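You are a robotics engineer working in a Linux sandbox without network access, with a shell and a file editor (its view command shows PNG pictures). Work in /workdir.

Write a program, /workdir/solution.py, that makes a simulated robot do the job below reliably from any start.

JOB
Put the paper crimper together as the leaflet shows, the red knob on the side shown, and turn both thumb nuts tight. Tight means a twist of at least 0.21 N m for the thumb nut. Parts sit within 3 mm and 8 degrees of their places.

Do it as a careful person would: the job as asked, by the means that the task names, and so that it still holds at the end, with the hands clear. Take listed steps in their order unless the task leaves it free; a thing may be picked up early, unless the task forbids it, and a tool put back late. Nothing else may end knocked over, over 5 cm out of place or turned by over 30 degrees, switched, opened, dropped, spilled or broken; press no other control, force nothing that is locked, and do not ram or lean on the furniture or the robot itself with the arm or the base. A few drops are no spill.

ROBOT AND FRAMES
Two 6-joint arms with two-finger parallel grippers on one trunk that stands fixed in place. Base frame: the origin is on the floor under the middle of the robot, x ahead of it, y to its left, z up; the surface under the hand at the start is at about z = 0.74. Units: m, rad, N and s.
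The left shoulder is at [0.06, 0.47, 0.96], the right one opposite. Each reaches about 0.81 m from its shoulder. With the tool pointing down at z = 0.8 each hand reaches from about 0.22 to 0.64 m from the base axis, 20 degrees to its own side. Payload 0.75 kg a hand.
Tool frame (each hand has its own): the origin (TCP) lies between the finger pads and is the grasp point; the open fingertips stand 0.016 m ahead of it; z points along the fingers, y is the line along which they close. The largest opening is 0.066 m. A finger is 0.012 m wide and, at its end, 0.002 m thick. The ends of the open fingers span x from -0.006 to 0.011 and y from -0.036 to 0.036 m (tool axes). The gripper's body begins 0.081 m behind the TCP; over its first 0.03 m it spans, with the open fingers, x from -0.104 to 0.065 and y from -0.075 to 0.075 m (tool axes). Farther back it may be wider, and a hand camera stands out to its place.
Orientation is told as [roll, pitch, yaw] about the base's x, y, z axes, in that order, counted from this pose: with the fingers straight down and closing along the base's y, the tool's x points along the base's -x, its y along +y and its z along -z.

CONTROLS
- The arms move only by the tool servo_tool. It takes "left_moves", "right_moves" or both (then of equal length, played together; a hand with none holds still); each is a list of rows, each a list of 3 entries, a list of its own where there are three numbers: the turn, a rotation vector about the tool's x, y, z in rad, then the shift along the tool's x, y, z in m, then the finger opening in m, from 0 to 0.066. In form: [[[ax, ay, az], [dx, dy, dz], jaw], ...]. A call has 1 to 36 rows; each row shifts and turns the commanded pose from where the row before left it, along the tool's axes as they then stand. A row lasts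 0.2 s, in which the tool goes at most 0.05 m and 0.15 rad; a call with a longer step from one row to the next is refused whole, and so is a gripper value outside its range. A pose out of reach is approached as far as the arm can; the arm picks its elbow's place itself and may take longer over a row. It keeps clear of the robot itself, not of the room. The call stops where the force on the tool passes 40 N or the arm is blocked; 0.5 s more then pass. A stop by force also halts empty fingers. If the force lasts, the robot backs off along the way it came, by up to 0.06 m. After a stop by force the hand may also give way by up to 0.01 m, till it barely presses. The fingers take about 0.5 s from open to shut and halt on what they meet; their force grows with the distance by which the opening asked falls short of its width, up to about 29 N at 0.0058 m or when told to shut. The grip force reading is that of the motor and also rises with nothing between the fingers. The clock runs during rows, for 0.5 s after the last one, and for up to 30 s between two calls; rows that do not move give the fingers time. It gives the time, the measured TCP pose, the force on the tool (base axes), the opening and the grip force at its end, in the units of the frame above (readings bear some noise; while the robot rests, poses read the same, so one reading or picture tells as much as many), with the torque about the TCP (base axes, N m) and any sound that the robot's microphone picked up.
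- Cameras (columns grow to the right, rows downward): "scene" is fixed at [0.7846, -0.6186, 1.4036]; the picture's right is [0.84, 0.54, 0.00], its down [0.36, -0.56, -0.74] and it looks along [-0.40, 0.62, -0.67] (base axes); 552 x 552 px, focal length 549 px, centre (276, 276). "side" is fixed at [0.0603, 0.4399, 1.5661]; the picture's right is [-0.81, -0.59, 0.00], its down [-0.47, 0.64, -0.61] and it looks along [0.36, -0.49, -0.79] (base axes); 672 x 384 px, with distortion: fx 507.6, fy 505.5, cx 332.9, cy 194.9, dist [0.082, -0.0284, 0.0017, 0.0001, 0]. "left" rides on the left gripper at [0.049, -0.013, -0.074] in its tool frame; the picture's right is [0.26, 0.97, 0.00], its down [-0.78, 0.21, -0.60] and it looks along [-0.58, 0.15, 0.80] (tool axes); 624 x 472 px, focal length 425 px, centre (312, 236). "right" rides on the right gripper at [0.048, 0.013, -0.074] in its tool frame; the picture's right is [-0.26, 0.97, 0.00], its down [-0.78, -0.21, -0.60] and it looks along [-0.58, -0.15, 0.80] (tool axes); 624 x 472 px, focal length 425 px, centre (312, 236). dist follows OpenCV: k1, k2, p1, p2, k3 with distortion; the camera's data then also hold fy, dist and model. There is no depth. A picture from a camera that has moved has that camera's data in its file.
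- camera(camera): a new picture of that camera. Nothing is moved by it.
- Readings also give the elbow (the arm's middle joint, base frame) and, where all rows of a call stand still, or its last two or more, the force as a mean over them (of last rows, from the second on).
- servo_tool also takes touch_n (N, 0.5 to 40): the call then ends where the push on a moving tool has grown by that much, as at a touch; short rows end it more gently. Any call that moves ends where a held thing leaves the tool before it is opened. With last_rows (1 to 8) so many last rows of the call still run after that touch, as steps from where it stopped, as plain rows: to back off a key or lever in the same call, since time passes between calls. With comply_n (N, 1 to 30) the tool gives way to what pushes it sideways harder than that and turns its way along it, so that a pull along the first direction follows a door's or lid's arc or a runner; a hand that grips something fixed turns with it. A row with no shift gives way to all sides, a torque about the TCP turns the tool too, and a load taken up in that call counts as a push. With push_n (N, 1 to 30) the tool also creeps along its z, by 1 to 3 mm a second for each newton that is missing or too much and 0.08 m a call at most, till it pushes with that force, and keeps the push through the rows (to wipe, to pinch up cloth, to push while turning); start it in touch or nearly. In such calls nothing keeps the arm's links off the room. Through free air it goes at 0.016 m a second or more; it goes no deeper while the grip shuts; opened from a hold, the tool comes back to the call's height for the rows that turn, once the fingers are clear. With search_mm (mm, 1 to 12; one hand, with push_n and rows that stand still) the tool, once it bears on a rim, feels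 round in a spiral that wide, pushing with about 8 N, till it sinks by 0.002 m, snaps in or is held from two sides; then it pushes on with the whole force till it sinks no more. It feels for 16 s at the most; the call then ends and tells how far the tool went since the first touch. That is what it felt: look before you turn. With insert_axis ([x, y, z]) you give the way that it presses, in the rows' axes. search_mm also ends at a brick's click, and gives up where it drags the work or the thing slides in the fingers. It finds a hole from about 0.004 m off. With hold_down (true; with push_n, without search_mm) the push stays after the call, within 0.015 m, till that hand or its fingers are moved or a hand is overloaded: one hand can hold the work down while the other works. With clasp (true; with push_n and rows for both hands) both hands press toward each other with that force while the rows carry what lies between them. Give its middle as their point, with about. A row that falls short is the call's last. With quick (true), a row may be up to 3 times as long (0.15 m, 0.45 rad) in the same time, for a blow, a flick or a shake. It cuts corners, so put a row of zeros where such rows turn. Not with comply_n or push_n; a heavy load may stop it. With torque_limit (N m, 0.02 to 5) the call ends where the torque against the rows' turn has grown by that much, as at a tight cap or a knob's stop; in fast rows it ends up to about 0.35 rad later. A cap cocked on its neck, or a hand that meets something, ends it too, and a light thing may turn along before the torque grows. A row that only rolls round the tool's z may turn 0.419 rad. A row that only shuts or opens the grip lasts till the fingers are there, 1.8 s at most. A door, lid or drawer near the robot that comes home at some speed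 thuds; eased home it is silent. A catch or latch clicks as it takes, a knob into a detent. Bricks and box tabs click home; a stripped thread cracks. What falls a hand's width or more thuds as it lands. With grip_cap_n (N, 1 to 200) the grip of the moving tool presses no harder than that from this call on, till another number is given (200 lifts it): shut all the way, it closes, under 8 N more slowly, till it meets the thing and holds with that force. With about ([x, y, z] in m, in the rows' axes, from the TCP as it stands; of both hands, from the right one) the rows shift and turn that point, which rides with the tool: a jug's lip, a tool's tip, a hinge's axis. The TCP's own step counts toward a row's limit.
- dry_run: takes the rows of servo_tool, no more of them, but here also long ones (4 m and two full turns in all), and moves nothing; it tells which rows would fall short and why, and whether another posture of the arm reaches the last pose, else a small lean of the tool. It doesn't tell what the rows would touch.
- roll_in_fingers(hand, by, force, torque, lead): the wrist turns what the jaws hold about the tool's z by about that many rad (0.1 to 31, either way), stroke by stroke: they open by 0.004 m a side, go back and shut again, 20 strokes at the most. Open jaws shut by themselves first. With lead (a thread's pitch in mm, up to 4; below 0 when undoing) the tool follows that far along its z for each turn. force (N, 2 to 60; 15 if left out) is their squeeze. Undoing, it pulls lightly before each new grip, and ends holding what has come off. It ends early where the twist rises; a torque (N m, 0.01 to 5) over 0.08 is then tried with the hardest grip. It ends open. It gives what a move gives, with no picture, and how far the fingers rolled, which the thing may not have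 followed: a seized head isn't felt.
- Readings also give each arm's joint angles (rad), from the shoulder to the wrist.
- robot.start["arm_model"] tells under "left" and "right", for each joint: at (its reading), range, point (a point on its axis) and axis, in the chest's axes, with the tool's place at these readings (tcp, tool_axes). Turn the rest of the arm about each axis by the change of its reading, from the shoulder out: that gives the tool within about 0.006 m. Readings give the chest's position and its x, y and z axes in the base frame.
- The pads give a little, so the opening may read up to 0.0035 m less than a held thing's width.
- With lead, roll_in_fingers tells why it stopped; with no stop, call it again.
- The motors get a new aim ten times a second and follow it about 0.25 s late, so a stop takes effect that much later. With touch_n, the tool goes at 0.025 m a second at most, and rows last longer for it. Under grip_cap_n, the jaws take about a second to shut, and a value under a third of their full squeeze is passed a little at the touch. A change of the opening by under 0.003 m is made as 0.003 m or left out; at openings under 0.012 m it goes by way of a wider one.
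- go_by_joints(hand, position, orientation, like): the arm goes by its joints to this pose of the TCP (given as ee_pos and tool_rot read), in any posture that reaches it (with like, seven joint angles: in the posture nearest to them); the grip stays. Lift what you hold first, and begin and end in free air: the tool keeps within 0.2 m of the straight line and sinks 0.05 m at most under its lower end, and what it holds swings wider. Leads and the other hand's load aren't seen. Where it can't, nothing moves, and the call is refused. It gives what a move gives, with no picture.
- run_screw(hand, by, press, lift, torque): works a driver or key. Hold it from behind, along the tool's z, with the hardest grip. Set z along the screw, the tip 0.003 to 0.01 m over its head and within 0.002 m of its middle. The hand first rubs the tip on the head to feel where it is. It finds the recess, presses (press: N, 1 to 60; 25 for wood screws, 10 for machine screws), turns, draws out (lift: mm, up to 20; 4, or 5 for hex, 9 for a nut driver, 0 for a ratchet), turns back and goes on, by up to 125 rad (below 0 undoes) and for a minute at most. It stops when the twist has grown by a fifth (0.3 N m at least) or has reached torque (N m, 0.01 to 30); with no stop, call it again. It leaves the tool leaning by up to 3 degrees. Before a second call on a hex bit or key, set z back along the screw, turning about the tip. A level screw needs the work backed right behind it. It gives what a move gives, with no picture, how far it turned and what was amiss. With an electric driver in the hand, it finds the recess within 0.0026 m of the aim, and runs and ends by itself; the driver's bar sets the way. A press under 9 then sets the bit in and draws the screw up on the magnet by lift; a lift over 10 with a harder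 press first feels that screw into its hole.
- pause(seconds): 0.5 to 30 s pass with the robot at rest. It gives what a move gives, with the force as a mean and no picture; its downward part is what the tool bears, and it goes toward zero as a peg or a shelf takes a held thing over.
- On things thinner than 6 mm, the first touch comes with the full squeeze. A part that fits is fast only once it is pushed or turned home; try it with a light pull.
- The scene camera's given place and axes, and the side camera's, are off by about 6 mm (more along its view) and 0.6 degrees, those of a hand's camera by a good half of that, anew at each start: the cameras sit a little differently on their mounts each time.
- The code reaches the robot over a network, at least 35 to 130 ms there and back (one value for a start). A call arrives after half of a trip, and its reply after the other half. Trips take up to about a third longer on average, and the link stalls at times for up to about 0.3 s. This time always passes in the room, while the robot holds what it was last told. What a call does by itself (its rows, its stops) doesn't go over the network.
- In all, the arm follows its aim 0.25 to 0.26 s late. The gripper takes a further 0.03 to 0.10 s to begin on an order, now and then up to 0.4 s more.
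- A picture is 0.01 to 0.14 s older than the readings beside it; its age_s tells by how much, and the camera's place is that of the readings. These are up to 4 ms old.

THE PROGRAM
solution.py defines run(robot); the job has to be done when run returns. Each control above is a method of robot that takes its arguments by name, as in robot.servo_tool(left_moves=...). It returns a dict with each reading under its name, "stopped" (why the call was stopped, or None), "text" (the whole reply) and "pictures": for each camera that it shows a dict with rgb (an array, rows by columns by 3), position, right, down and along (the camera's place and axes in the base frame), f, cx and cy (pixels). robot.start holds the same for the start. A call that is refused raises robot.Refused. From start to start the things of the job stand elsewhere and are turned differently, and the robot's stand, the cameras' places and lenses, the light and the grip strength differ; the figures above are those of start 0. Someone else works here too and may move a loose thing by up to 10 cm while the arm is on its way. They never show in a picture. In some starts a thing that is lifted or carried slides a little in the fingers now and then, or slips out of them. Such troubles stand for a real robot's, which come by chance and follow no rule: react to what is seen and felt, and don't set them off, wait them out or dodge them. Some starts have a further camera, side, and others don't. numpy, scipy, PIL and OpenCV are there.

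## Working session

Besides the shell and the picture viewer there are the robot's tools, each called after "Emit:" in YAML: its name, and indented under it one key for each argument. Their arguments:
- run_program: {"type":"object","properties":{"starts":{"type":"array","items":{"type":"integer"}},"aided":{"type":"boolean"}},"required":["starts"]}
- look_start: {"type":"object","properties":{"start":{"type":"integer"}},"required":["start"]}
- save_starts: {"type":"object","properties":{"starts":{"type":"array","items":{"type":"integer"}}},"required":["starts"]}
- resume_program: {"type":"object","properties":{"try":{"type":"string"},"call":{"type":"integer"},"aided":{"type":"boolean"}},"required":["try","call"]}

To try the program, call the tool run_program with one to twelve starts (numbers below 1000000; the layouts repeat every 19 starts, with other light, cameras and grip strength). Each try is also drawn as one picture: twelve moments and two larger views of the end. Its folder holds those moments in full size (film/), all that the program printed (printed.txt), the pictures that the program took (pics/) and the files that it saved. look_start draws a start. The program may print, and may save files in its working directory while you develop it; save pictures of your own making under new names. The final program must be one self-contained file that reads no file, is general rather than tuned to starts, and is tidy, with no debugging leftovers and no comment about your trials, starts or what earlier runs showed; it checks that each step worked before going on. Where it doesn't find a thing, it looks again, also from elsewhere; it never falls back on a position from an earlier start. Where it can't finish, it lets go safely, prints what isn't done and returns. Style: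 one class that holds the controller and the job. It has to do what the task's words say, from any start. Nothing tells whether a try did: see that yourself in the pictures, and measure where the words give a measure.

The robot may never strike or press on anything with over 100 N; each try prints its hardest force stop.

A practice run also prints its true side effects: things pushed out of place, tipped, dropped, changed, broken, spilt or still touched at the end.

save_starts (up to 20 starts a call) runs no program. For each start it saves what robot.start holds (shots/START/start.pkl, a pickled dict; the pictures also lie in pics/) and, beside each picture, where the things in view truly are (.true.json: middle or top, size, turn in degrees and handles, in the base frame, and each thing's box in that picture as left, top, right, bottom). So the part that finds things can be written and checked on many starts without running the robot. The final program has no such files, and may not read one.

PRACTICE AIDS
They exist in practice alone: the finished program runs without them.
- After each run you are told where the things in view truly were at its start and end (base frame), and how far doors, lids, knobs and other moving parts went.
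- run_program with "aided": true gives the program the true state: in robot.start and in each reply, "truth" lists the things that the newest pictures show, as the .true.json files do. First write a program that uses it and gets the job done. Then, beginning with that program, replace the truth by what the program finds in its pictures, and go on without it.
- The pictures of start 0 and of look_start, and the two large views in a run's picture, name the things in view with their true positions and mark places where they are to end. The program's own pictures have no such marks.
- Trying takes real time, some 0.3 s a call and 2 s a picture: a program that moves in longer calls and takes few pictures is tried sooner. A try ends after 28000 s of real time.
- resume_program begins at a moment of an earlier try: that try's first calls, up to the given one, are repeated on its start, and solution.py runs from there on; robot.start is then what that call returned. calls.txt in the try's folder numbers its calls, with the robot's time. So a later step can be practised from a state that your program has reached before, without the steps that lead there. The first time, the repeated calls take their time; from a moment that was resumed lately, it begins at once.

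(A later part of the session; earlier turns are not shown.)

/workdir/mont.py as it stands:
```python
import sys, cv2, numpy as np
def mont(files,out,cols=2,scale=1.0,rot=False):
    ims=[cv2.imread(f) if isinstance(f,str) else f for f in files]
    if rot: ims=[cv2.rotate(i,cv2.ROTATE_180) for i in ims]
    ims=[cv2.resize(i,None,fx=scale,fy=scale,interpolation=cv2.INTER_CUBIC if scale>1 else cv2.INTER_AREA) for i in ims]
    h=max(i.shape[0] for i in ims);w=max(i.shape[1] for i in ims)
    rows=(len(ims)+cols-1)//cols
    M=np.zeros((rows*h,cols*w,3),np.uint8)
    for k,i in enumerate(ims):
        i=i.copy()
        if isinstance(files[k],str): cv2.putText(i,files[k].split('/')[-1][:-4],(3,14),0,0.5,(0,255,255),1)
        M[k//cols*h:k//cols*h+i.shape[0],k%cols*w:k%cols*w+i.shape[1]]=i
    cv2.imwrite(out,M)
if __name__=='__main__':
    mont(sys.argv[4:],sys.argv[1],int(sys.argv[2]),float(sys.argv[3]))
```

View /workdir/v/a.png

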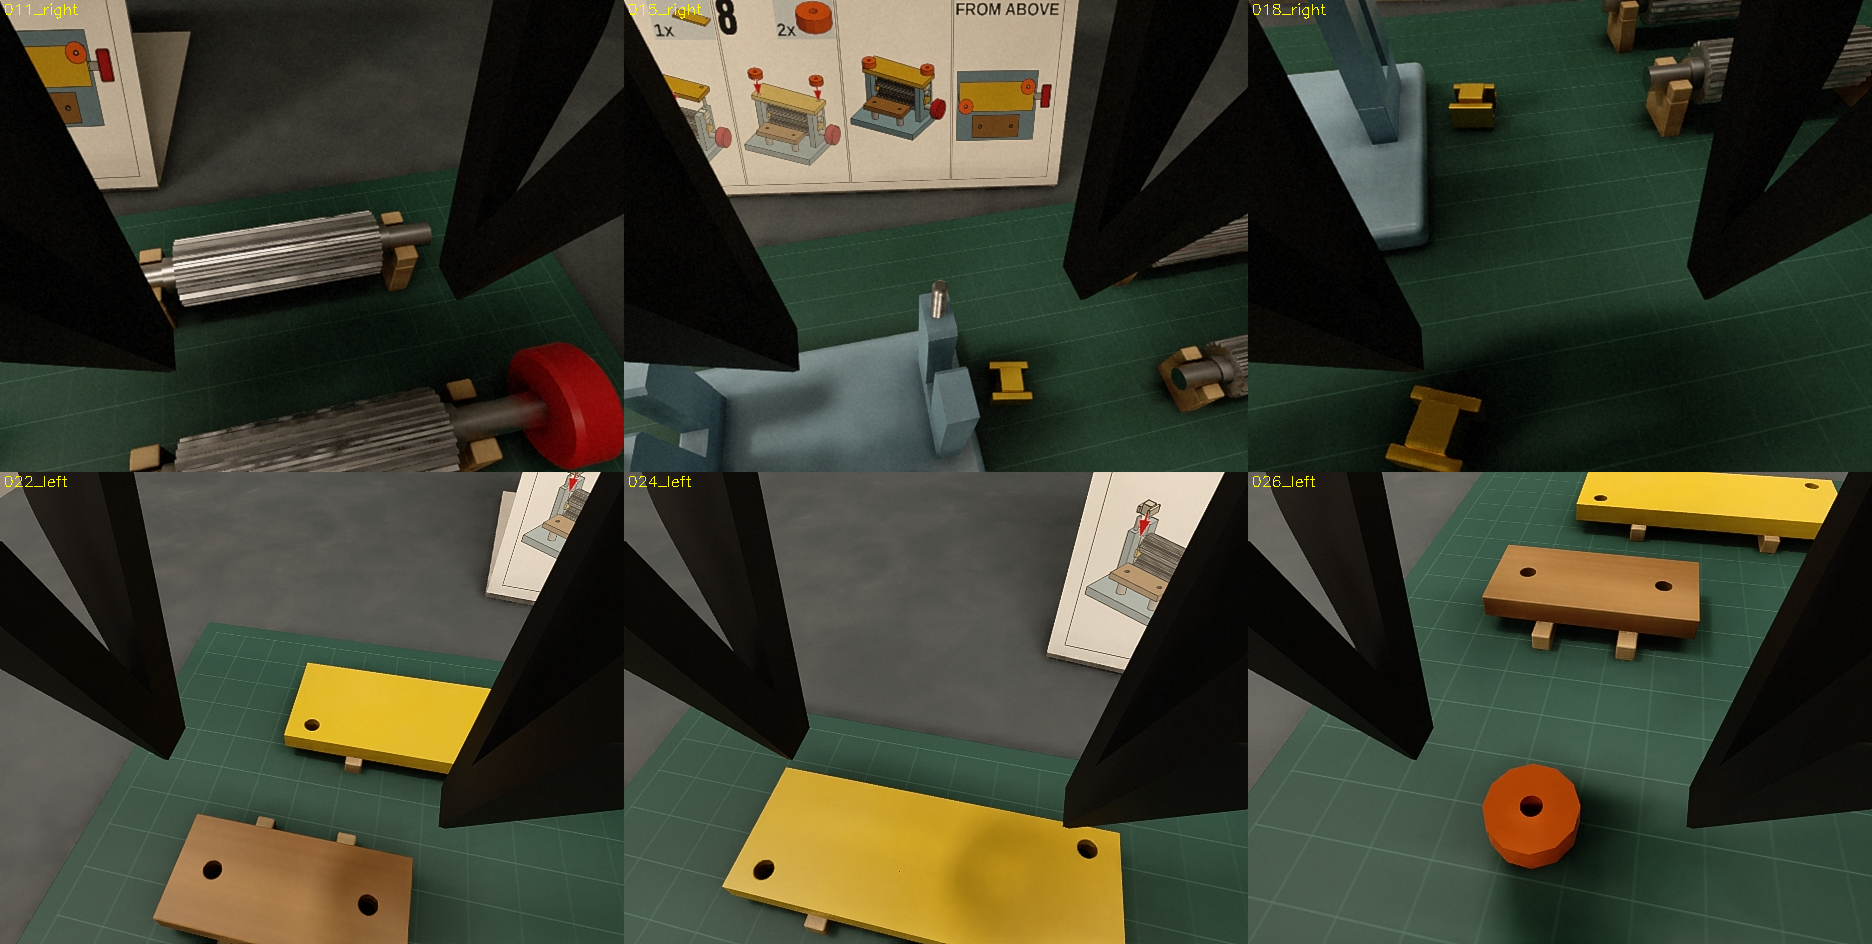

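```bash
cd /workdir; cat > kin0.py <<'E'
import numpy as np, pickle
from scipy.spatial.transform import Rotation as Rot
R0=np.array([[-1,0,0],[0,1,0],[0,0,-1.]])
def rmat(rpy): return Rot.from_euler('xyz',rpy).as_matrix()@R0
def fk(m,q):
    R=np.eye(3);t=np.zeros(3)
    for j in range(7):
        a=np.array(m['axis'][j])
        if not a.any(): continue
        a=a/np.linalg.norm(a); p=np.array(m['point'][j])
        Rj=Rot.from_rotvec(a*(q[j]-m['at'][j])).as_matrix()
        t=t+R@(p-Rj@p); R=R@Rj
    return R@np.array(m['tcp'])+t+[0,0,.96], R@np.array(m['tool_axes']).T
if __name__=='__main__':
    d=pickle.load(open('shots/0/start.pkl','rb'))
    L=pickle.load(open('runs/003_start0/log.pkl','rb'))
    for r in L:
        if 'time_s' in r:
            for h in('left','right'):
                p,R=fk(d['arm_model'][h],r[h+'_joint angles'])
                print(h,np.round((p-r[h+'_ee_pos'])*1000,1),np.round(Rot.from_matrix(R@rmat(r[h+'_tool_rot']).T).as_rotvec(),4),r[h+'_joint angles'],end=' | ')
            print()
    for h in('left','right'):
        m=d['arm_model'][h]
        p,R=fk(m,np.zeros(7)); print(p,R)
        P=np.array(m['point']); print(np.linalg.norm(P[3]-P[1]),np.linalg.norm(P[5]-P[3]),np.linalg.norm(P[5]-m['tcp']))
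E
python3 kin0.py
```

```text
left [0.2 0.1 0.1] [-0.0001  0.0003  0.0009] [0.726, 0.209, 0.0, 1.485, 0.0, 1.461, 0.726] | right [ 0.3 -0.5  0.6] [ 0.0002 -0.0004 -0.0025] [0.97, 0.356, 0.0, 1.518, -1.332, 0.911, 1.693] | 
left [-0.1 -0.1  0. ] [ 0.0014 -0.001  -0.0014] [0.728, 0.209, 0.0, 1.485, -0.002, 1.461, 0.726] | right [-0.1  0.2 -0.1] [ 0.     -0.0003  0.0007] [0.86, 0.496, 0.0, 1.543, -1.508, 0.785, 1.888] | 
left [-0.  -0.1  0. ] [ 0.0014 -0.001  -0.0014] [0.728, 0.209, 0.0, 1.485, -0.002, 1.461, 0.726] | right [-0.1 -0.2  0. ] [ 0.0005  0.0009 -0.0001] [0.991, 0.836, 0.0, 0.941, -1.257, 0.956, 1.562] | 
left [-0.  -0.  -0.1] [ 0.0004 -0.001   0.0006] [0.728, 0.209, 0.0, 1.485, -0.002, 1.461, 0.726] | right [ 0.4 -0.2  0.6] [ 0.0006 -0.0017  0.0004] [0.609, 0.452, 0.0, 1.244, -0.002, 1.463, 0.606] | 
left [-0.  -0.  -0.1] [ 0.0004 -0.001   0.0006] [0.728, 0.209, 0.0, 1.485, -0.002, 1.461, 0.726] | right [-0.1  0.  -0.5] [-0.0004  0.      0.0008] [0.4, 0.494, 0.0, 1.524, 0.01, 1.11, 0.396] | 
left [-0.  -0.  -0.1] [ 0.0004 -0.001   0.0006] [0.728, 0.209, 0.0, 1.485, -0.002, 1.461, 0.726] | right [ 0.  -0.5 -0.2] [-0.0008  0.0002 -0.0008] [0.555, 0.545, 0.0, 1.14, 0.009, 1.45, 0.555] | 
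left [ 0.1 -0.  -0.1] [ 0.0004 -0.001   0.0006] [0.728, 0.209, 0.0, 1.485, -0.002, 1.461, 0.726] | right [-0.5  0.2  0.2] [-0.0001  0.0014  0.0005] [0.768, 1.033, 0.0, 0.297, 0.005, 1.817, 0.768] | 
left [-0.   0.2  0.2] [ 0.0011 -0.0003  0.0006] [0.728, 0.209, 0.0, 1.484, -0.002, 1.463, 0.726] | right [0.1 0.2 0.3] [-0.0003 -0.0003  0.0003] [0.871, 0.354, 0.0, 1.642, 0.002, 1.166, 0.869] | 
left [-0.   0.2  0.2] [ 0.0011 -0.0003  0.0006] [0.728, 0.209, 0.0, 1.484, -0.002, 1.463, 0.726] | right [-0.2  0.4  0.6] [ 0.0019 -0.0003 -0.0001] [0.871, 0.459, 0.0, 1.751, 0.002, 0.915, 0.871] | 
left [-0.   0.2  0.2] [ 0.0011 -0.0003  0.0006] [0.728, 0.209, 0.0, 1.484, -0.002, 1.463, 0.726] | right [-0.  -0.1  0.4] [ 0.0009 -0.0016  0.0011] [0.698, 0.066, 0.0, 1.871, 0.003, 1.213, 0.695] | 
left [ 0.1 -0.2 -0.1] [ 0.001   0.0012 -0.0006] [0.436, 0.433, 0.0, 1.656, 0.007, 1.042, 0.431] | right [ 0.5 -0.2  0.5] [ 0.0009 -0.0016 -0.0009] [0.696, 0.063, 0.0, 1.871, 0.003, 1.216, 0.695] | 
left [0.3 0.5 0.1] [ 0.0002 -0.0007  0.0012] [0.445, 0.77, 0.0, 1.08, 0.005, 1.286, 0.442] | right [ 0.  -0.3 -0.1] [-0.0004 -0.0001 -0.0009] [0.696, 0.063, 0.0, 1.873, 0.003, 1.216, 0.695] | 
left [-0.2  0.5 -0.1] [ 0.0005  0.0004 -0.0004] [0.567, 0.307, 0.0, 2.114, 0.005, 0.74, 0.56] | right [ 0.2 -0.1 -0.2] [-0.0004 -0.0001 -0.0009] [0.696, 0.063, 0.0, 1.873, 0.003, 1.216, 0.695] | 
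[0.11947858 0.46996037 1.75970127] [[ 1.00004362e+00  7.85201555e-04 -7.48858114e-04]
 [-8.07163564e-04  1.00003422e+00  3.03811246e-05]
 [ 7.52361588e-04 -3.27248680e-05  9.99978349e-01]]
0.30589776069791685 0.29994657857691925 0.1997154475747933
[ 0.11944691 -0.47007958  1.75969021] [[ 1.00002963e+00 -9.25618140e-04 -9.84705221e-04]
 [ 9.50094358e-04  1.00004857e+00 -4.14178585e-05]
 [ 8.98304936e-04  5.01695921e-05  9.99976419e-01]]
0.30587530138930796 0.29995374643434614 0.19971642396157607
```

```bash
cd /workdir; cat > dev.py <<'E'
"""Development helpers (not part of the final program)."""
import numpy as np, pickle, time, os
from scipy.spatial.transform import Rotation as Rot
R0=np.array([[-1,0,0],[0,1,0],[0,0,-1.]])
def rmat(rpy): return Rot.from_euler('xyz',rpy).as_matrix()@R0
def rpy(R): return Rot.from_matrix(R@R0.T).as_euler('xyz')
def rv(v): return Rot.from_rotvec(np.array(v,float)).as_matrix()
def logR(R): return Rot.from_matrix(R).as_rotvec()
def Rz(a): return rv([0,0,a])
def Ry(a): return rv([0,a,0])
def Rx(a): return rv([a,0,0])
SIGN={'left':np.array([-1,1,1,-1,1,-1.]),'right':np.ones(6)}
SH={'left':np.array([.06,.47,.96]),'right':np.array([.06,-.47,.96])}
def q6(q): return np.array(q)[[0,1,3,4,5,6]]
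def fk(h,q,full=False):
    q=np.array(q)*SIGN[h]
    R1=Rz(q[0]);R2=R1@Ry(q[1]);e=SH[h]+R2@[.05955,0,.3]
    R3=R2@Ry(q[2]);w=e+R3@[0,0,.3]
    R4=R3@Rz(q[3]);R5=R4@Ry(q[4]);R=R5@Rz(q[5]);p=w+R[:,2]*.1997
    if not full: return p,R
    ax=np.array([[0,0,1],R1[:,1],R1[:,1],R3[:,2],R4[:,1],R[:,2]])*SIGN[h][:,None]
    pt=np.array([SH[h],SH[h],e,w,w,w])
    J=np.vstack([np.cross(ax,p-pt).T,ax.T])
    return p,R,J
def ik(h,p,R):
    w=np.array(p)-R[:,2]*.1997-SH[h]
    L1=np.hypot(.05955,.3);a0=np.arctan2(.05955,.3);L2=.3
    d=np.linalg.norm(w);c=(d*d-L1*L1-L2*L2)/(2*L1*L2)
    if abs(c)>1: return None
    b=np.arccos(c);q0=np.arctan2(w[1],w[0])
    t=np.arctan2(np.hypot(w[0],w[1]),w[2])-np.arctan2(L2*np.sin(b),L1+L2*np.cos(b))
    q1=t-a0;q2=b+a0
    M=(Rz(q0)@Ry(q1+q2)).T@R
    q4=np.arccos(np.clip(M[2,2],-1,1));q3=np.arctan2(M[1,2],M[0,2]);q5=np.arctan2(M[2,1],-M[2,0])
    return np.array([q0,q1,q2,q3,q4,q5])*SIGN[h]
CAMP={'left':np.array([0.049,-0.013,-0.074]),'right':np.array([0.048,0.013,-0.074])}
CAMR={'left':np.array([[0.26,0.97,0],[-0.78,0.21,-0.6],[-0.58,0.15,0.8]]).T,'right':np.array([[-0.26,0.97,0],[-0.78,-0.21,-0.6],[-0.58,-0.15,0.8]]).T}
class Dev:
    def __init__(s,robot):
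        s.r=robot;s.last=robot.start;s.log=[];st=robot.start
        s.cmd={h:(np.array(st[h+'_ee_pos']),rmat(st[h+'_tool_rot'])) for h in('left','right')}
        s.jaw={h:0.066 for h in s.cmd};s.t0=time.time()
    def rec(s,kind,r,**kw):
        if 'time_s' in r: s.last=r
        s.log.append(dict(kind=kind,r=r,cmd=dict(s.cmd),last={k:v for k,v in s.last.items() if k!='pictures'},**kw))
        return r
    def extra(s,r):
        return [l for l in r['text'].split('\n') if not l.startswith(('time_s','left_','right_','chest','left joints allow','right joints allow'))]
    def show(s,h,r,tag=''):
        print(tag,h,'cmd',np.round(s.cmd[h][0],4),'->',r[h+'_ee_pos'],r[h+'_tool_rot'],'F',r[h+'_wrist_force'],'T',r[h+'_wrist_torque'],'op',r[h+'_opening'],r[h+'_grasp_force'],r['stopped'],r['time_s'],s.extra(r),'real %.0f'%(time.time()-s.t0))
    def rows(s,h,poses,jaw=None,step=0.035,ang=0.12,n=None):
        if jaw is not None: s.jaw[h]=jaw
        rows=[]
        for p,Rb in poses:
            p0,Ra=s.cmd[h];p=np.array(p,float);v=logR(Ra.T@Rb)
            k=n or int(max(np.linalg.norm(p-p0)/step,np.linalg.norm(v)/ang))+1
            R=Ra
            for i in range(k):
                rows.append([(v/k).tolist(),(R.T@(p-p0)/k).tolist(),s.jaw[h]]);R=R@rv(v/k)
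            s.cmd[h]=(p,Rb)
        return rows
    def go(s,h,p,R=None,jaw=None,step=0.035,still=0,quiet=False,n=None,**kw):
        if R is None: R=s.cmd[h][1]
        rows=s.rows(h,[(p,R)],jaw,step,n=n)+[[[0,0,0],[0,0,0],s.jaw[h]]]*still
        while rows:
            r=s.rec('move',s.r.servo_tool(**{h+'_moves':rows[:36]},**kw),hand=h);rows=rows[36:]
        if not quiet: s.show(h,r,'go')
        return r
    def joints(s,h,p,R):
        r=s.r.go_by_joints(hand=h,position=list(map(float,p)),orientation=rpy(R).tolist())
        s.cmd[h]=(np.array(p,float),R);s.rec('joints',r,hand=h);s.show(h,r,'gbj');return r
    def pic(s,c,tag=''):
        r=s.rec('pic',s.r.camera(camera=c),cam=c,tag=tag);return r['pictures'][c]
    def view(s,h,target,dist,yaw,pitch,tag='',roll=0):
        """put the camera at dist from target with tool orientation yaw/pitch"""
        R=Rz(yaw)@Ry(pitch)@Rx(roll)@R0
        p=np.array(target)-R@CAMR[h][:,2]*dist-R@CAMP[h]
        q=ik(h,p,R)
        if q is None or q[2]<0.4 or q[4]>2.15 or abs(q[5])>3: print('skip view',tag,p,q);return
        s.go(h,p,R,still=1);return s.pic(h,tag)
    def save(s): pickle.dump(s.log,open('log.pkl','wb'))
E
python3 -c "
from dev import *
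L=pickle.load(open('runs/003_start0/log.pkl','rb'))
for r in L[:12]:
    if 'time_s' in r:
        for h in('left','right'):
            p,R=fk(h,q6(r[h+'_joint angles']))
            print(h,np.round((p-r[h+'_ee_pos'])*1000,1),np.round(ik(h,r[h+'_ee_pos'],rmat(r[h+'_tool_rot']))-q6(r[h+'_joint angles']),4))
for s in range(4):
  d=pickle.load(open(f'shots/{s}/start.pkl','rb'))
  for h in('left','right'):
    c=d['pictures'][h];R=rmat(d[h+'_tool_rot'])
    print(h,np.round(R.T@(c['position']-d[h+'_ee_pos']),4),np.round(R.T@c['right'],3),np.round(R.T@c['along'],3))
"
cat > solution.py <<'E'
import sys; sys.path.insert(0,'/workdir')
from dev import *
def run(robot):
    d=Dev(robot)
    d.joints('left',[0.3,0.35,1.0],R0)
    d.joints('right',[0.35,-0.2,1.0],R0)
    for y in (-0.12,0.0): 
        for z in (0.93,0.82): d.view('right',[0.72 if z<0.9 else 0.79,y,z],0.22,0.15,-0.25,'leaf')
    d.go('right',[0.35,-0.2,1.0],R0)
    for y in (0.08,):
        for z in (0.93,0.82): d.view('left',[0.72 if z<0.9 else 0.79,y,z],0.22,-0.15,-0.25,'leaf')
    F=np.array([0.468,-0.025,0.80])
    d.go('left',[0.35,0.2,1.0],R0)
    for yaw,pitch,dist,dy in [(-0.7,-0.3,0.22,0),(-1.4,-0.3,0.22,0),(-1.4,-0.2,0.2,0.04),(-0.3,0.0,0.24,0.0),(0.1,-0.3,0.22,0.03),(-0.7,0.2,0.25,0.04)]:
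        d.view('left',F+[0,dy,0.01],dist,yaw,pitch,'frame')
    d.go('left',[0.3,0.35,1.0],R0)
    for yaw,pitch,dist,dy in [(0.7,-0.3,0.22,0),(1.4,-0.3,0.22,0),(1.4,-0.2,0.2,-0.04),(0.3,0.0,0.24,0.0),(-0.1,-0.3,0.22,-0.03),(0.7,0.3,0.25,-0.02),(0.2,-0.5,0.22,0),(2.0,0.0,0.22,-0.04)]:
        d.view('right',F+[0,dy,0.01],dist,yaw,pitch,'frame')
    d.go('right',[0.35,-0.2,0.95],R0)
    for yaw,pitch in [(0,0),(0.8,-0.2),(-0.6,-0.3)]:
        d.view('right',[0.328,-0.103,0.758],0.135,yaw,pitch,'brass')
    for yaw,pitch in [(0,0),(0.8,-0.2)]:
        d.view('right',[0.32,-0.025,0.757],0.135,yaw,pitch,'nylon')
    d.go('right',[0.35,-0.2,0.95],R0)
    for yaw,pitch in [(0,0),(0.8,0),(-0.8,0),(1.57,0),(-1.57,0)]:
        d.view('right',[0.49,-0.3,0.777],0.2,yaw,pitch,'roller')
    d.go('right',[0.35,-0.2,0.95],R0)
    for j in (0.04,0.02,0.0):
        d.go('right',[0.35,-0.2,0.95],R0,jaw=j,still=3); d.pic('right','jaw')
    d.pic('scene')
    d.save()
E
```

```text
left [0.1 0.1 0.2] [ 0.0007 -0.0003  0.0009 -0.0008 -0.0014  0.0007]
right [ 0.3 -0.5  0.5] [ 0.0007  0.      0.0019 -0.0022 -0.0023  0.0029]
left [-0.2 -0.1  0.1] [-0.0011 -0.0001  0.0004  0.0013 -0.001   0.0009]
right [-0.1  0.2 -0.1] [-0.0002 -0.0001 -0.0001 -0.0004  0.0004  0.0013]
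left [-0.1 -0.1  0.1] [-0.001  -0.0003  0.0007  0.0013 -0.0011  0.0011]
right [-0.1 -0.2 -0. ] [ 0.0003  0.001  -0.0009 -0.0022  0.0001  0.0018]
left [-0.1  0.  -0. ] [-0.0004  0.0003 -0.0005  0.0005  0.0002 -0.0003]
right [ 0.3 -0.2  0.6] [ 0.0008  0.0005  0.0013  0.0001 -0.0009  0.0019]
left [-0.1  0.  -0. ] [-0.0004  0.0003 -0.0005  0.0005  0.0002 -0.0003]
right [-0.1  0.1 -0.5] [-0.0002 -0.0011 -0.0001  0.      0.      0.0013]
left [-0.1  0.  -0. ] [-0.0004  0.0003 -0.0005  0.0005  0.0002 -0.0003]
right [-0.1 -0.5 -0.2] [ 0.0008  0.0001 -0.0008  0.0002 -0.0007  0.0007]
left [-0.  0. -0.] [-0.0003  0.     -0.0002  0.0005  0.0001 -0.0001]
right [-0.5  0.2  0.2] [-0.0004 -0.0057  0.0118 -0.0014 -0.008   0.0004]
left [ 0.0487 -0.0139 -0.0742] [ 0.254  0.967 -0.   ] [-0.578  0.151  0.802]
right [ 0.0489  0.0136 -0.0749] [-0.259  0.966 -0.002] [-0.577 -0.153  0.803]
left [ 0.0492 -0.0138 -0.0738] [0.256 0.967 0.   ] [-0.577  0.153  0.803]
right [ 0.0484  0.0136 -0.0745] [-0.257  0.967  0.001] [-0.577 -0.154  0.802]
left [ 0.0495 -0.0137 -0.0739] [ 0.255  0.967 -0.001] [-0.578  0.154  0.802]
right [ 0.0481  0.0135 -0.0747] [-0.256  0.967 -0.   ] [-0.576 -0.153  0.803]
left [ 0.0495 -0.0132 -0.0738] [ 0.257  0.966 -0.001] [-0.577  0.154  0.802]
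right [ 0.0482  0.0131 -0.0745] [-0.254  0.967 -0.001] [-0.578 -0.151  0.802]
```

Emit:
run_program:
  starts: [0]

```text
start 0: the program ran to its end; ended at 76 s after 57 calls; force stops 0; side effects: none; picture: runs/004_start0/film.png
truly, at the start (base frame, m): roller with red knob middle [0.469, -0.3, 0.777], turned -90.0 degrees; plain roller middle [0.554, -0.285, 0.777], turned -90.0 degrees; brass spacer block middle [0.328, -0.103, 0.758], turned -23.0 degrees; nylon pressure block middle [0.289, 0.073, 0.757], turned 144.0 degrees; brass spacer block middle [0.49, -0.126, 0.758], turned -10.0 degrees; nylon pressure block middle [0.32, -0.025, 0.757], turned -65.0 degrees; crimper bridge middle [0.55, 0.235, 0.761], turned -90.0 degrees; feed plate middle [0.455, 0.285, 0.762], turned -90.0 degrees; thumb nut middle [0.346, 0.287, 0.756], turned -79.0 degrees; thumb nut middle [0.312, -0.375, 0.756], turned 123.0 degrees; crimper frame middle [0.468, -0.025, 0.808], turned -90.0 degrees; crimper project board middle [0.45, -0.025, 0.759], turned -90.0 degrees
truly, at the end (base frame, m): roller with red knob middle [0.469, -0.3, 0.777], turned -90.0 degrees; plain roller middle [0.554, -0.285, 0.777], turned -90.0 degrees; brass spacer block middle [0.328, -0.103, 0.758], turned -23.0 degrees; nylon pressure block middle [0.289, 0.073, 0.757], turned 144.0 degrees; brass spacer block middle [0.49, -0.126, 0.758], turned -10.0 degrees; nylon pressure block middle [0.32, -0.025, 0.757], turned -65.0 degrees; crimper bridge middle [0.55, 0.235, 0.761], turned -90.0 degrees; feed plate middle [0.455, 0.285, 0.762], turned -90.0 degrees; thumb nut middle [0.346, 0.287, 0.756], turned -79.0 degrees; thumb nut middle [0.312, -0.375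, 0.756], turned 123.0 degrees; crimper frame middle [0.468, -0.025, 0.808], turned -90.0 degrees; crimper project board middle [0.45, -0.025, 0.759], turned -90.0 degrees
 0.0661 0.1 None 35.7 [] real 35
go right cmd [ 0.2977 -0.0957  0.792 ] -> [0.2946, -0.1028, 0.7882] [-0.019, 0.016, -0.002] F [-3.6, -5.7, 1.5] T [-0.16, 0.08, 0.01] op 0.0661 0.1 None 37.7 [] real 36
go right cmd [ 0.2974 -0.1241  0.7853] -> [0.2936, -0.1293, 0.77] [-0.005, -0.16, 0.803] F [3.4, 7.2, -3.7] T [-0.18, 0.09, 0.01] op 0.0661 0.0 None 39.9 [] real 38
go right cmd [ 0.2999 -0.075   0.7815] -> [0.2984, -0.0798, 0.7754] [-0.018, -0.3, -0.59] F [-3.6, -8.8, 2.4] T [0.19, -0.07, 0.11] op 0.0661 0.1 None 43.1 [] real 40
go right cmd [ 0.2897 -0.0178  0.791 ] -> [0.2858, -0.0218, 0.7841] [-0.016, 0.009, 0.003] F [-5.1, -8.9, 2.2] T [0.19, -0.12, -0.02] op 0.0661 0.1 None 45.1 [] real 42
go right cmd [ 0.2894 -0.0461  0.7843] -> [0.2848, -0.0524, 0.764] [-0.014, -0.157, 0.799] F [4.6, 7.4, -4.0] T [-0.15, 0.12, -0.04] op 0.0661 0.0 None 47.3 [] real 44
go right cmd [ 0.35 -0.2   0.95] -> [0.3457, -0.2018, 0.9316] [-0.031, 0.035, 0.01] F [-0.9, -0.6, -4.6] T [0.1, -0.13, 0.03] op 0.0661 0.0 None 49.3 [] real 46
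go right cmd [ 0.422 -0.283  0.863] -> [0.4208, -0.2822, 0.8633] [-0.002, 0.007, 0.002] F [1.8, 1.2, 3.2] T [-0.12, 0.22, -0.03] op 0.0661 0.0 None 51.0 [] real 47
go right cmd [ 0.4304 -0.3369  0.863 ] -> [0.4268, -0.3362, 0.8495] [0.019, 0.035, 0.798] F [5.9, 2.6, -2.1] T [-0.02, 0.11, -0.05] op 0.0661 0.2 None 53.2 [] real 51
go right cmd [ 0.4548 -0.2394  0.863 ] -> [0.4523, -0.2419, 0.8571] [-0.019, 0.005, -0.798] F [-6.5, -4.2, -0.1] T [0.03, -0.09, 0.04] op 0.0661 0.1 None 56.8 [] real 55
go right cmd [ 0.4729 -0.368   0.863 ] -> [0.4685, -0.3675, 0.8452] [0.042, 0.01, 1.567] F [9.4, 3.8, -2.5] T [-0.06, 0.19, 0.03] op 0.0661 0.0 None 61.6 [] real 58
go right cmd [ 0.5069 -0.232   0.863 ] -> [0.504, -0.234, 0.8557] [-0.014, -0.008, -1.566] F [-9.7, -4.3, -0.1] T [0.1, -0.18, 0.0] op 0.0661 0.0 None 67.8 [] real 62
go right cmd [ 0.35 -0.2   0.95] -> [0.3537, -0.2009, 0.9337] [-0.023, 0.028, -0.007] F [6.7, 3.4, 0.0] T [0.05, -0.14, 0.03] op 0.0661 0.0 None 71.2 [] real 65
go right cmd [ 0.35 -0.2   0.95] -> [0.3526, -0.2013, 0.9343] [-0.023, 0.03, 0.002] F [5.7, 6.0, -0.2] T [-0.07, -0.03, 0.03] op 0.04 0.1 None 72.8 [] real 66
go right cmd [ 0.35 -0.2   0.95] -> [0.3523, -0.2013, 0.9344] [-0.023, 0.03, 0.002] F [4.0, 4.0, -1.6] T [0.02, -0.12, 0.0] op 0.02 0.0 None 74.4 [] real 68
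go right cmd [ 0.35 -0.2   0.95] -> [0.3521, -0.2014, 0.9346] [-0.026, 0.028, 0.0] F [4.0, 2.9, -1.4] T [0.17, -0.08, -0.02] op 0.0 22.7 None 76.0 [] real 70
```

```bash
cd /workdir; grep -c . runs/004_start0/printed.txt; grep -E "skip|gbj" runs/004_start0/printed.txt; python3 -c "
from mont import mont
import pickle,cv2
L=pickle.load(open('runs/004_start0/log.pkl','rb'))
P=[(l['tag'],l['r']['pictures'][l['cam']]['rgb'][:,:,::-1].copy()) for l in L if l['kind']=='pic']
print([t for t,_ in P])
mont([i for t,i in P if t=='leaf'],'v/a.png',3,1.0,True)
mont([i for t,i in P if t=='frame'],'v/b.png',3,1.0,True)
mont([i for t,i in P if t in('brass','nylon','jaw')],'v/c.png',3,1.0,True)
mont([i for t,i in P if t in('roller',)],'v/d.png',3,1.0,True)
"
```

```text
41
gbj left cmd [0.3  0.35 1.  ] -> [0.301, 0.348, 0.9938] [0.012, 0.028, 0.0] F [6.1, -3.0, 2.6] T [0.13, 0.17, -0.01] op 0.0661 0.0 None 1.4 [] real 2
gbj right cmd [ 0.35 -0.2   1.  ] -> [0.3502, -0.1979, 0.9862] [-0.026, 0.033, 0.0] F [6.9, 6.4, 1.1] T [-0.1, 0.12, -0.01] op 0.0661 0.1 None 2.5 [] real 3
skip view leaf [ 0.6858     -0.11552116  1.00913571] None
skip view leaf [ 0.6158     -0.11552116  0.89913571] None
skip view leaf [0.6858     0.00447884 1.00913571] None
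skip view leaf [0.6158     0.00447884 0.89913571] None
skip view leaf [0.68675804 0.07537637 1.00938312] None
skip view leaf [0.61675804 0.07537637 0.89938312] None
skip view frame [ 0.37503168 -0.02031682  0.928     ] None
skip view frame [0.39940121 0.04074721 0.95256064] None
skip view frame [ 0.40981986 -0.0619717   0.95903786] None
['frame', 'frame', 'frame', 'frame', 'frame', 'frame', 'frame', 'frame', 'frame', 'frame', 'frame', 'brass', 'brass', 'brass', 'nylon', 'nylon', 'roller', 'roller', 'roller', 'roller', 'roller', 'jaw', 'jaw', 'jaw', '']Traceback (most recent call last):
  File "<string>", line 7, in <module>
    mont([i for t,i in P if t=='leaf'],'v/a.png',3,1.0,True)
    ~~~~^^^^^^^^^^^^^^^^^^^^^^^^^^^^^^^^^^^^^^^^^^^^^^^^^^^^
  File "/workdir/mont.py", line 6, in mont
    h=max(i.shape[0] for i in ims);w=max(i.shape[1] for i in ims)
ValueError: max() iterable argument is empty
```

View /workdir/v/a.png

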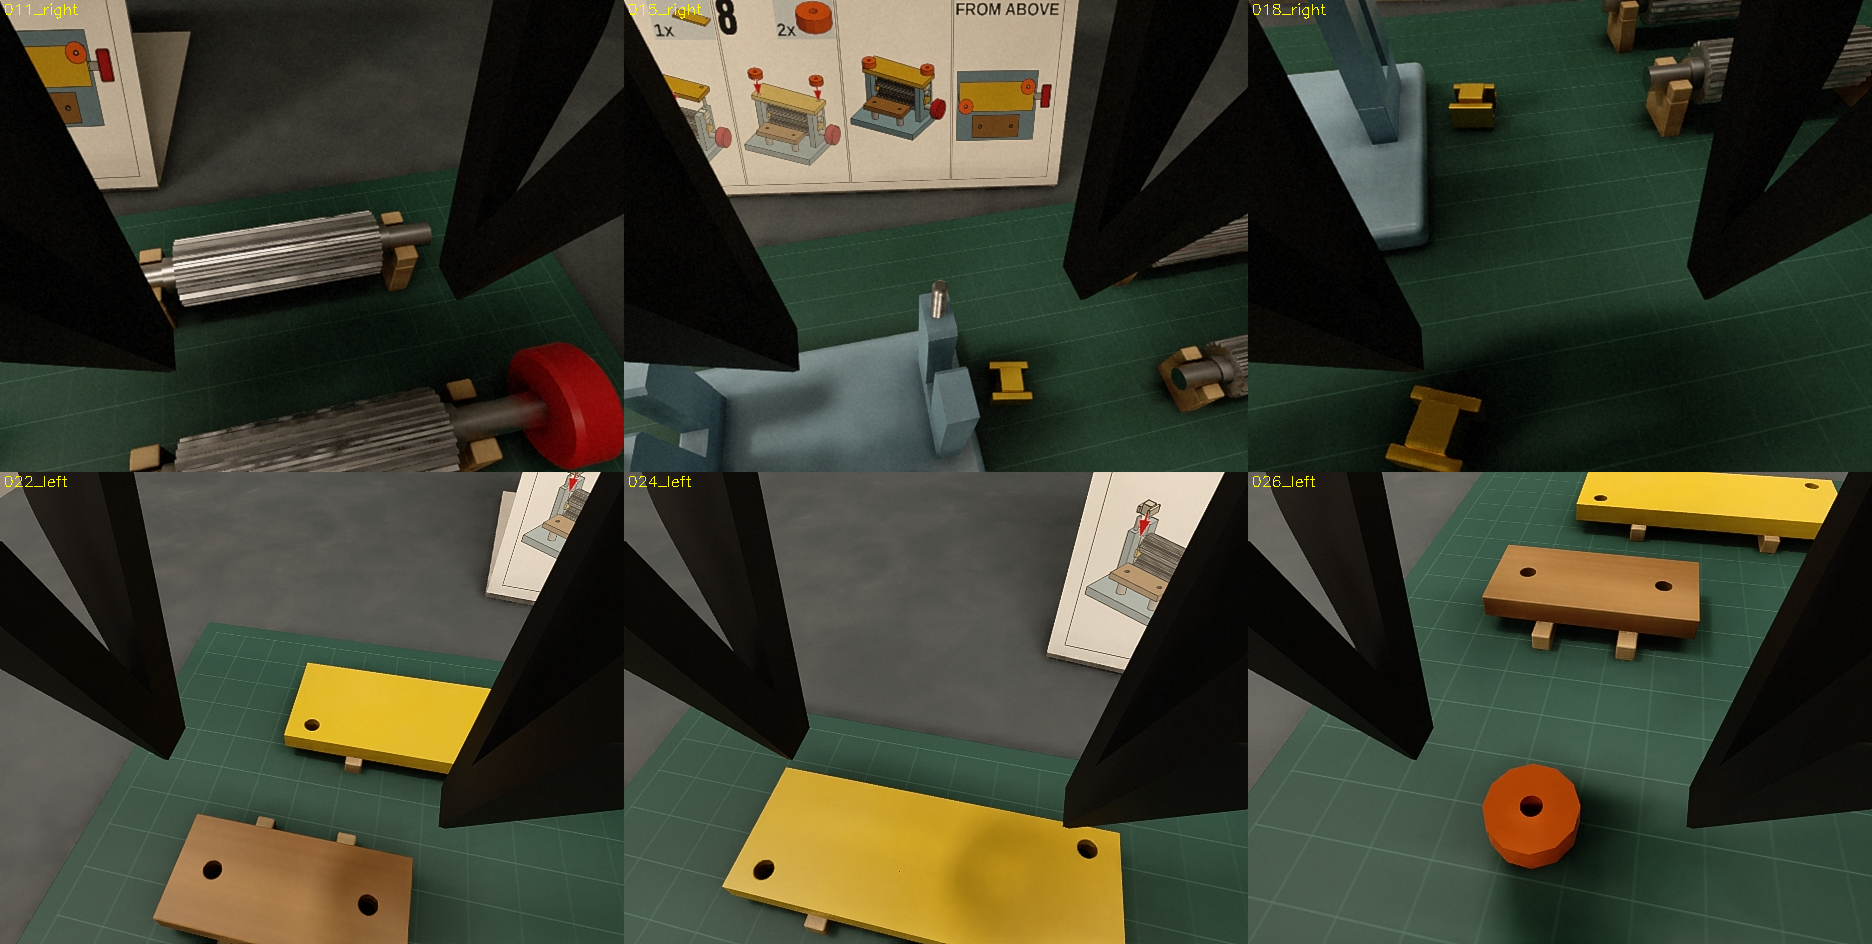

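View /workdir/v/b.png

```text
The path /workdir/v/b.png does not exist. Please provide a valid path.
```

```bash
cd /workdir; python3 -c "
from mont import mont
import pickle,cv2
L=pickle.load(open('runs/004_start0/log.pkl','rb'))
P=[(l['tag'],l['r']['pictures'][l['cam']]['rgb'][:,:,::-1].copy()) for l in L if l['kind']=='pic']
mont([i for t,i in P if t=='frame'],'v/b.png',3,1.0,True)
mont([i for t,i in P if t in('brass','nylon','roller')][:9],'v/c.png',3,1.0,True)
"
```

```text
(no output)
```

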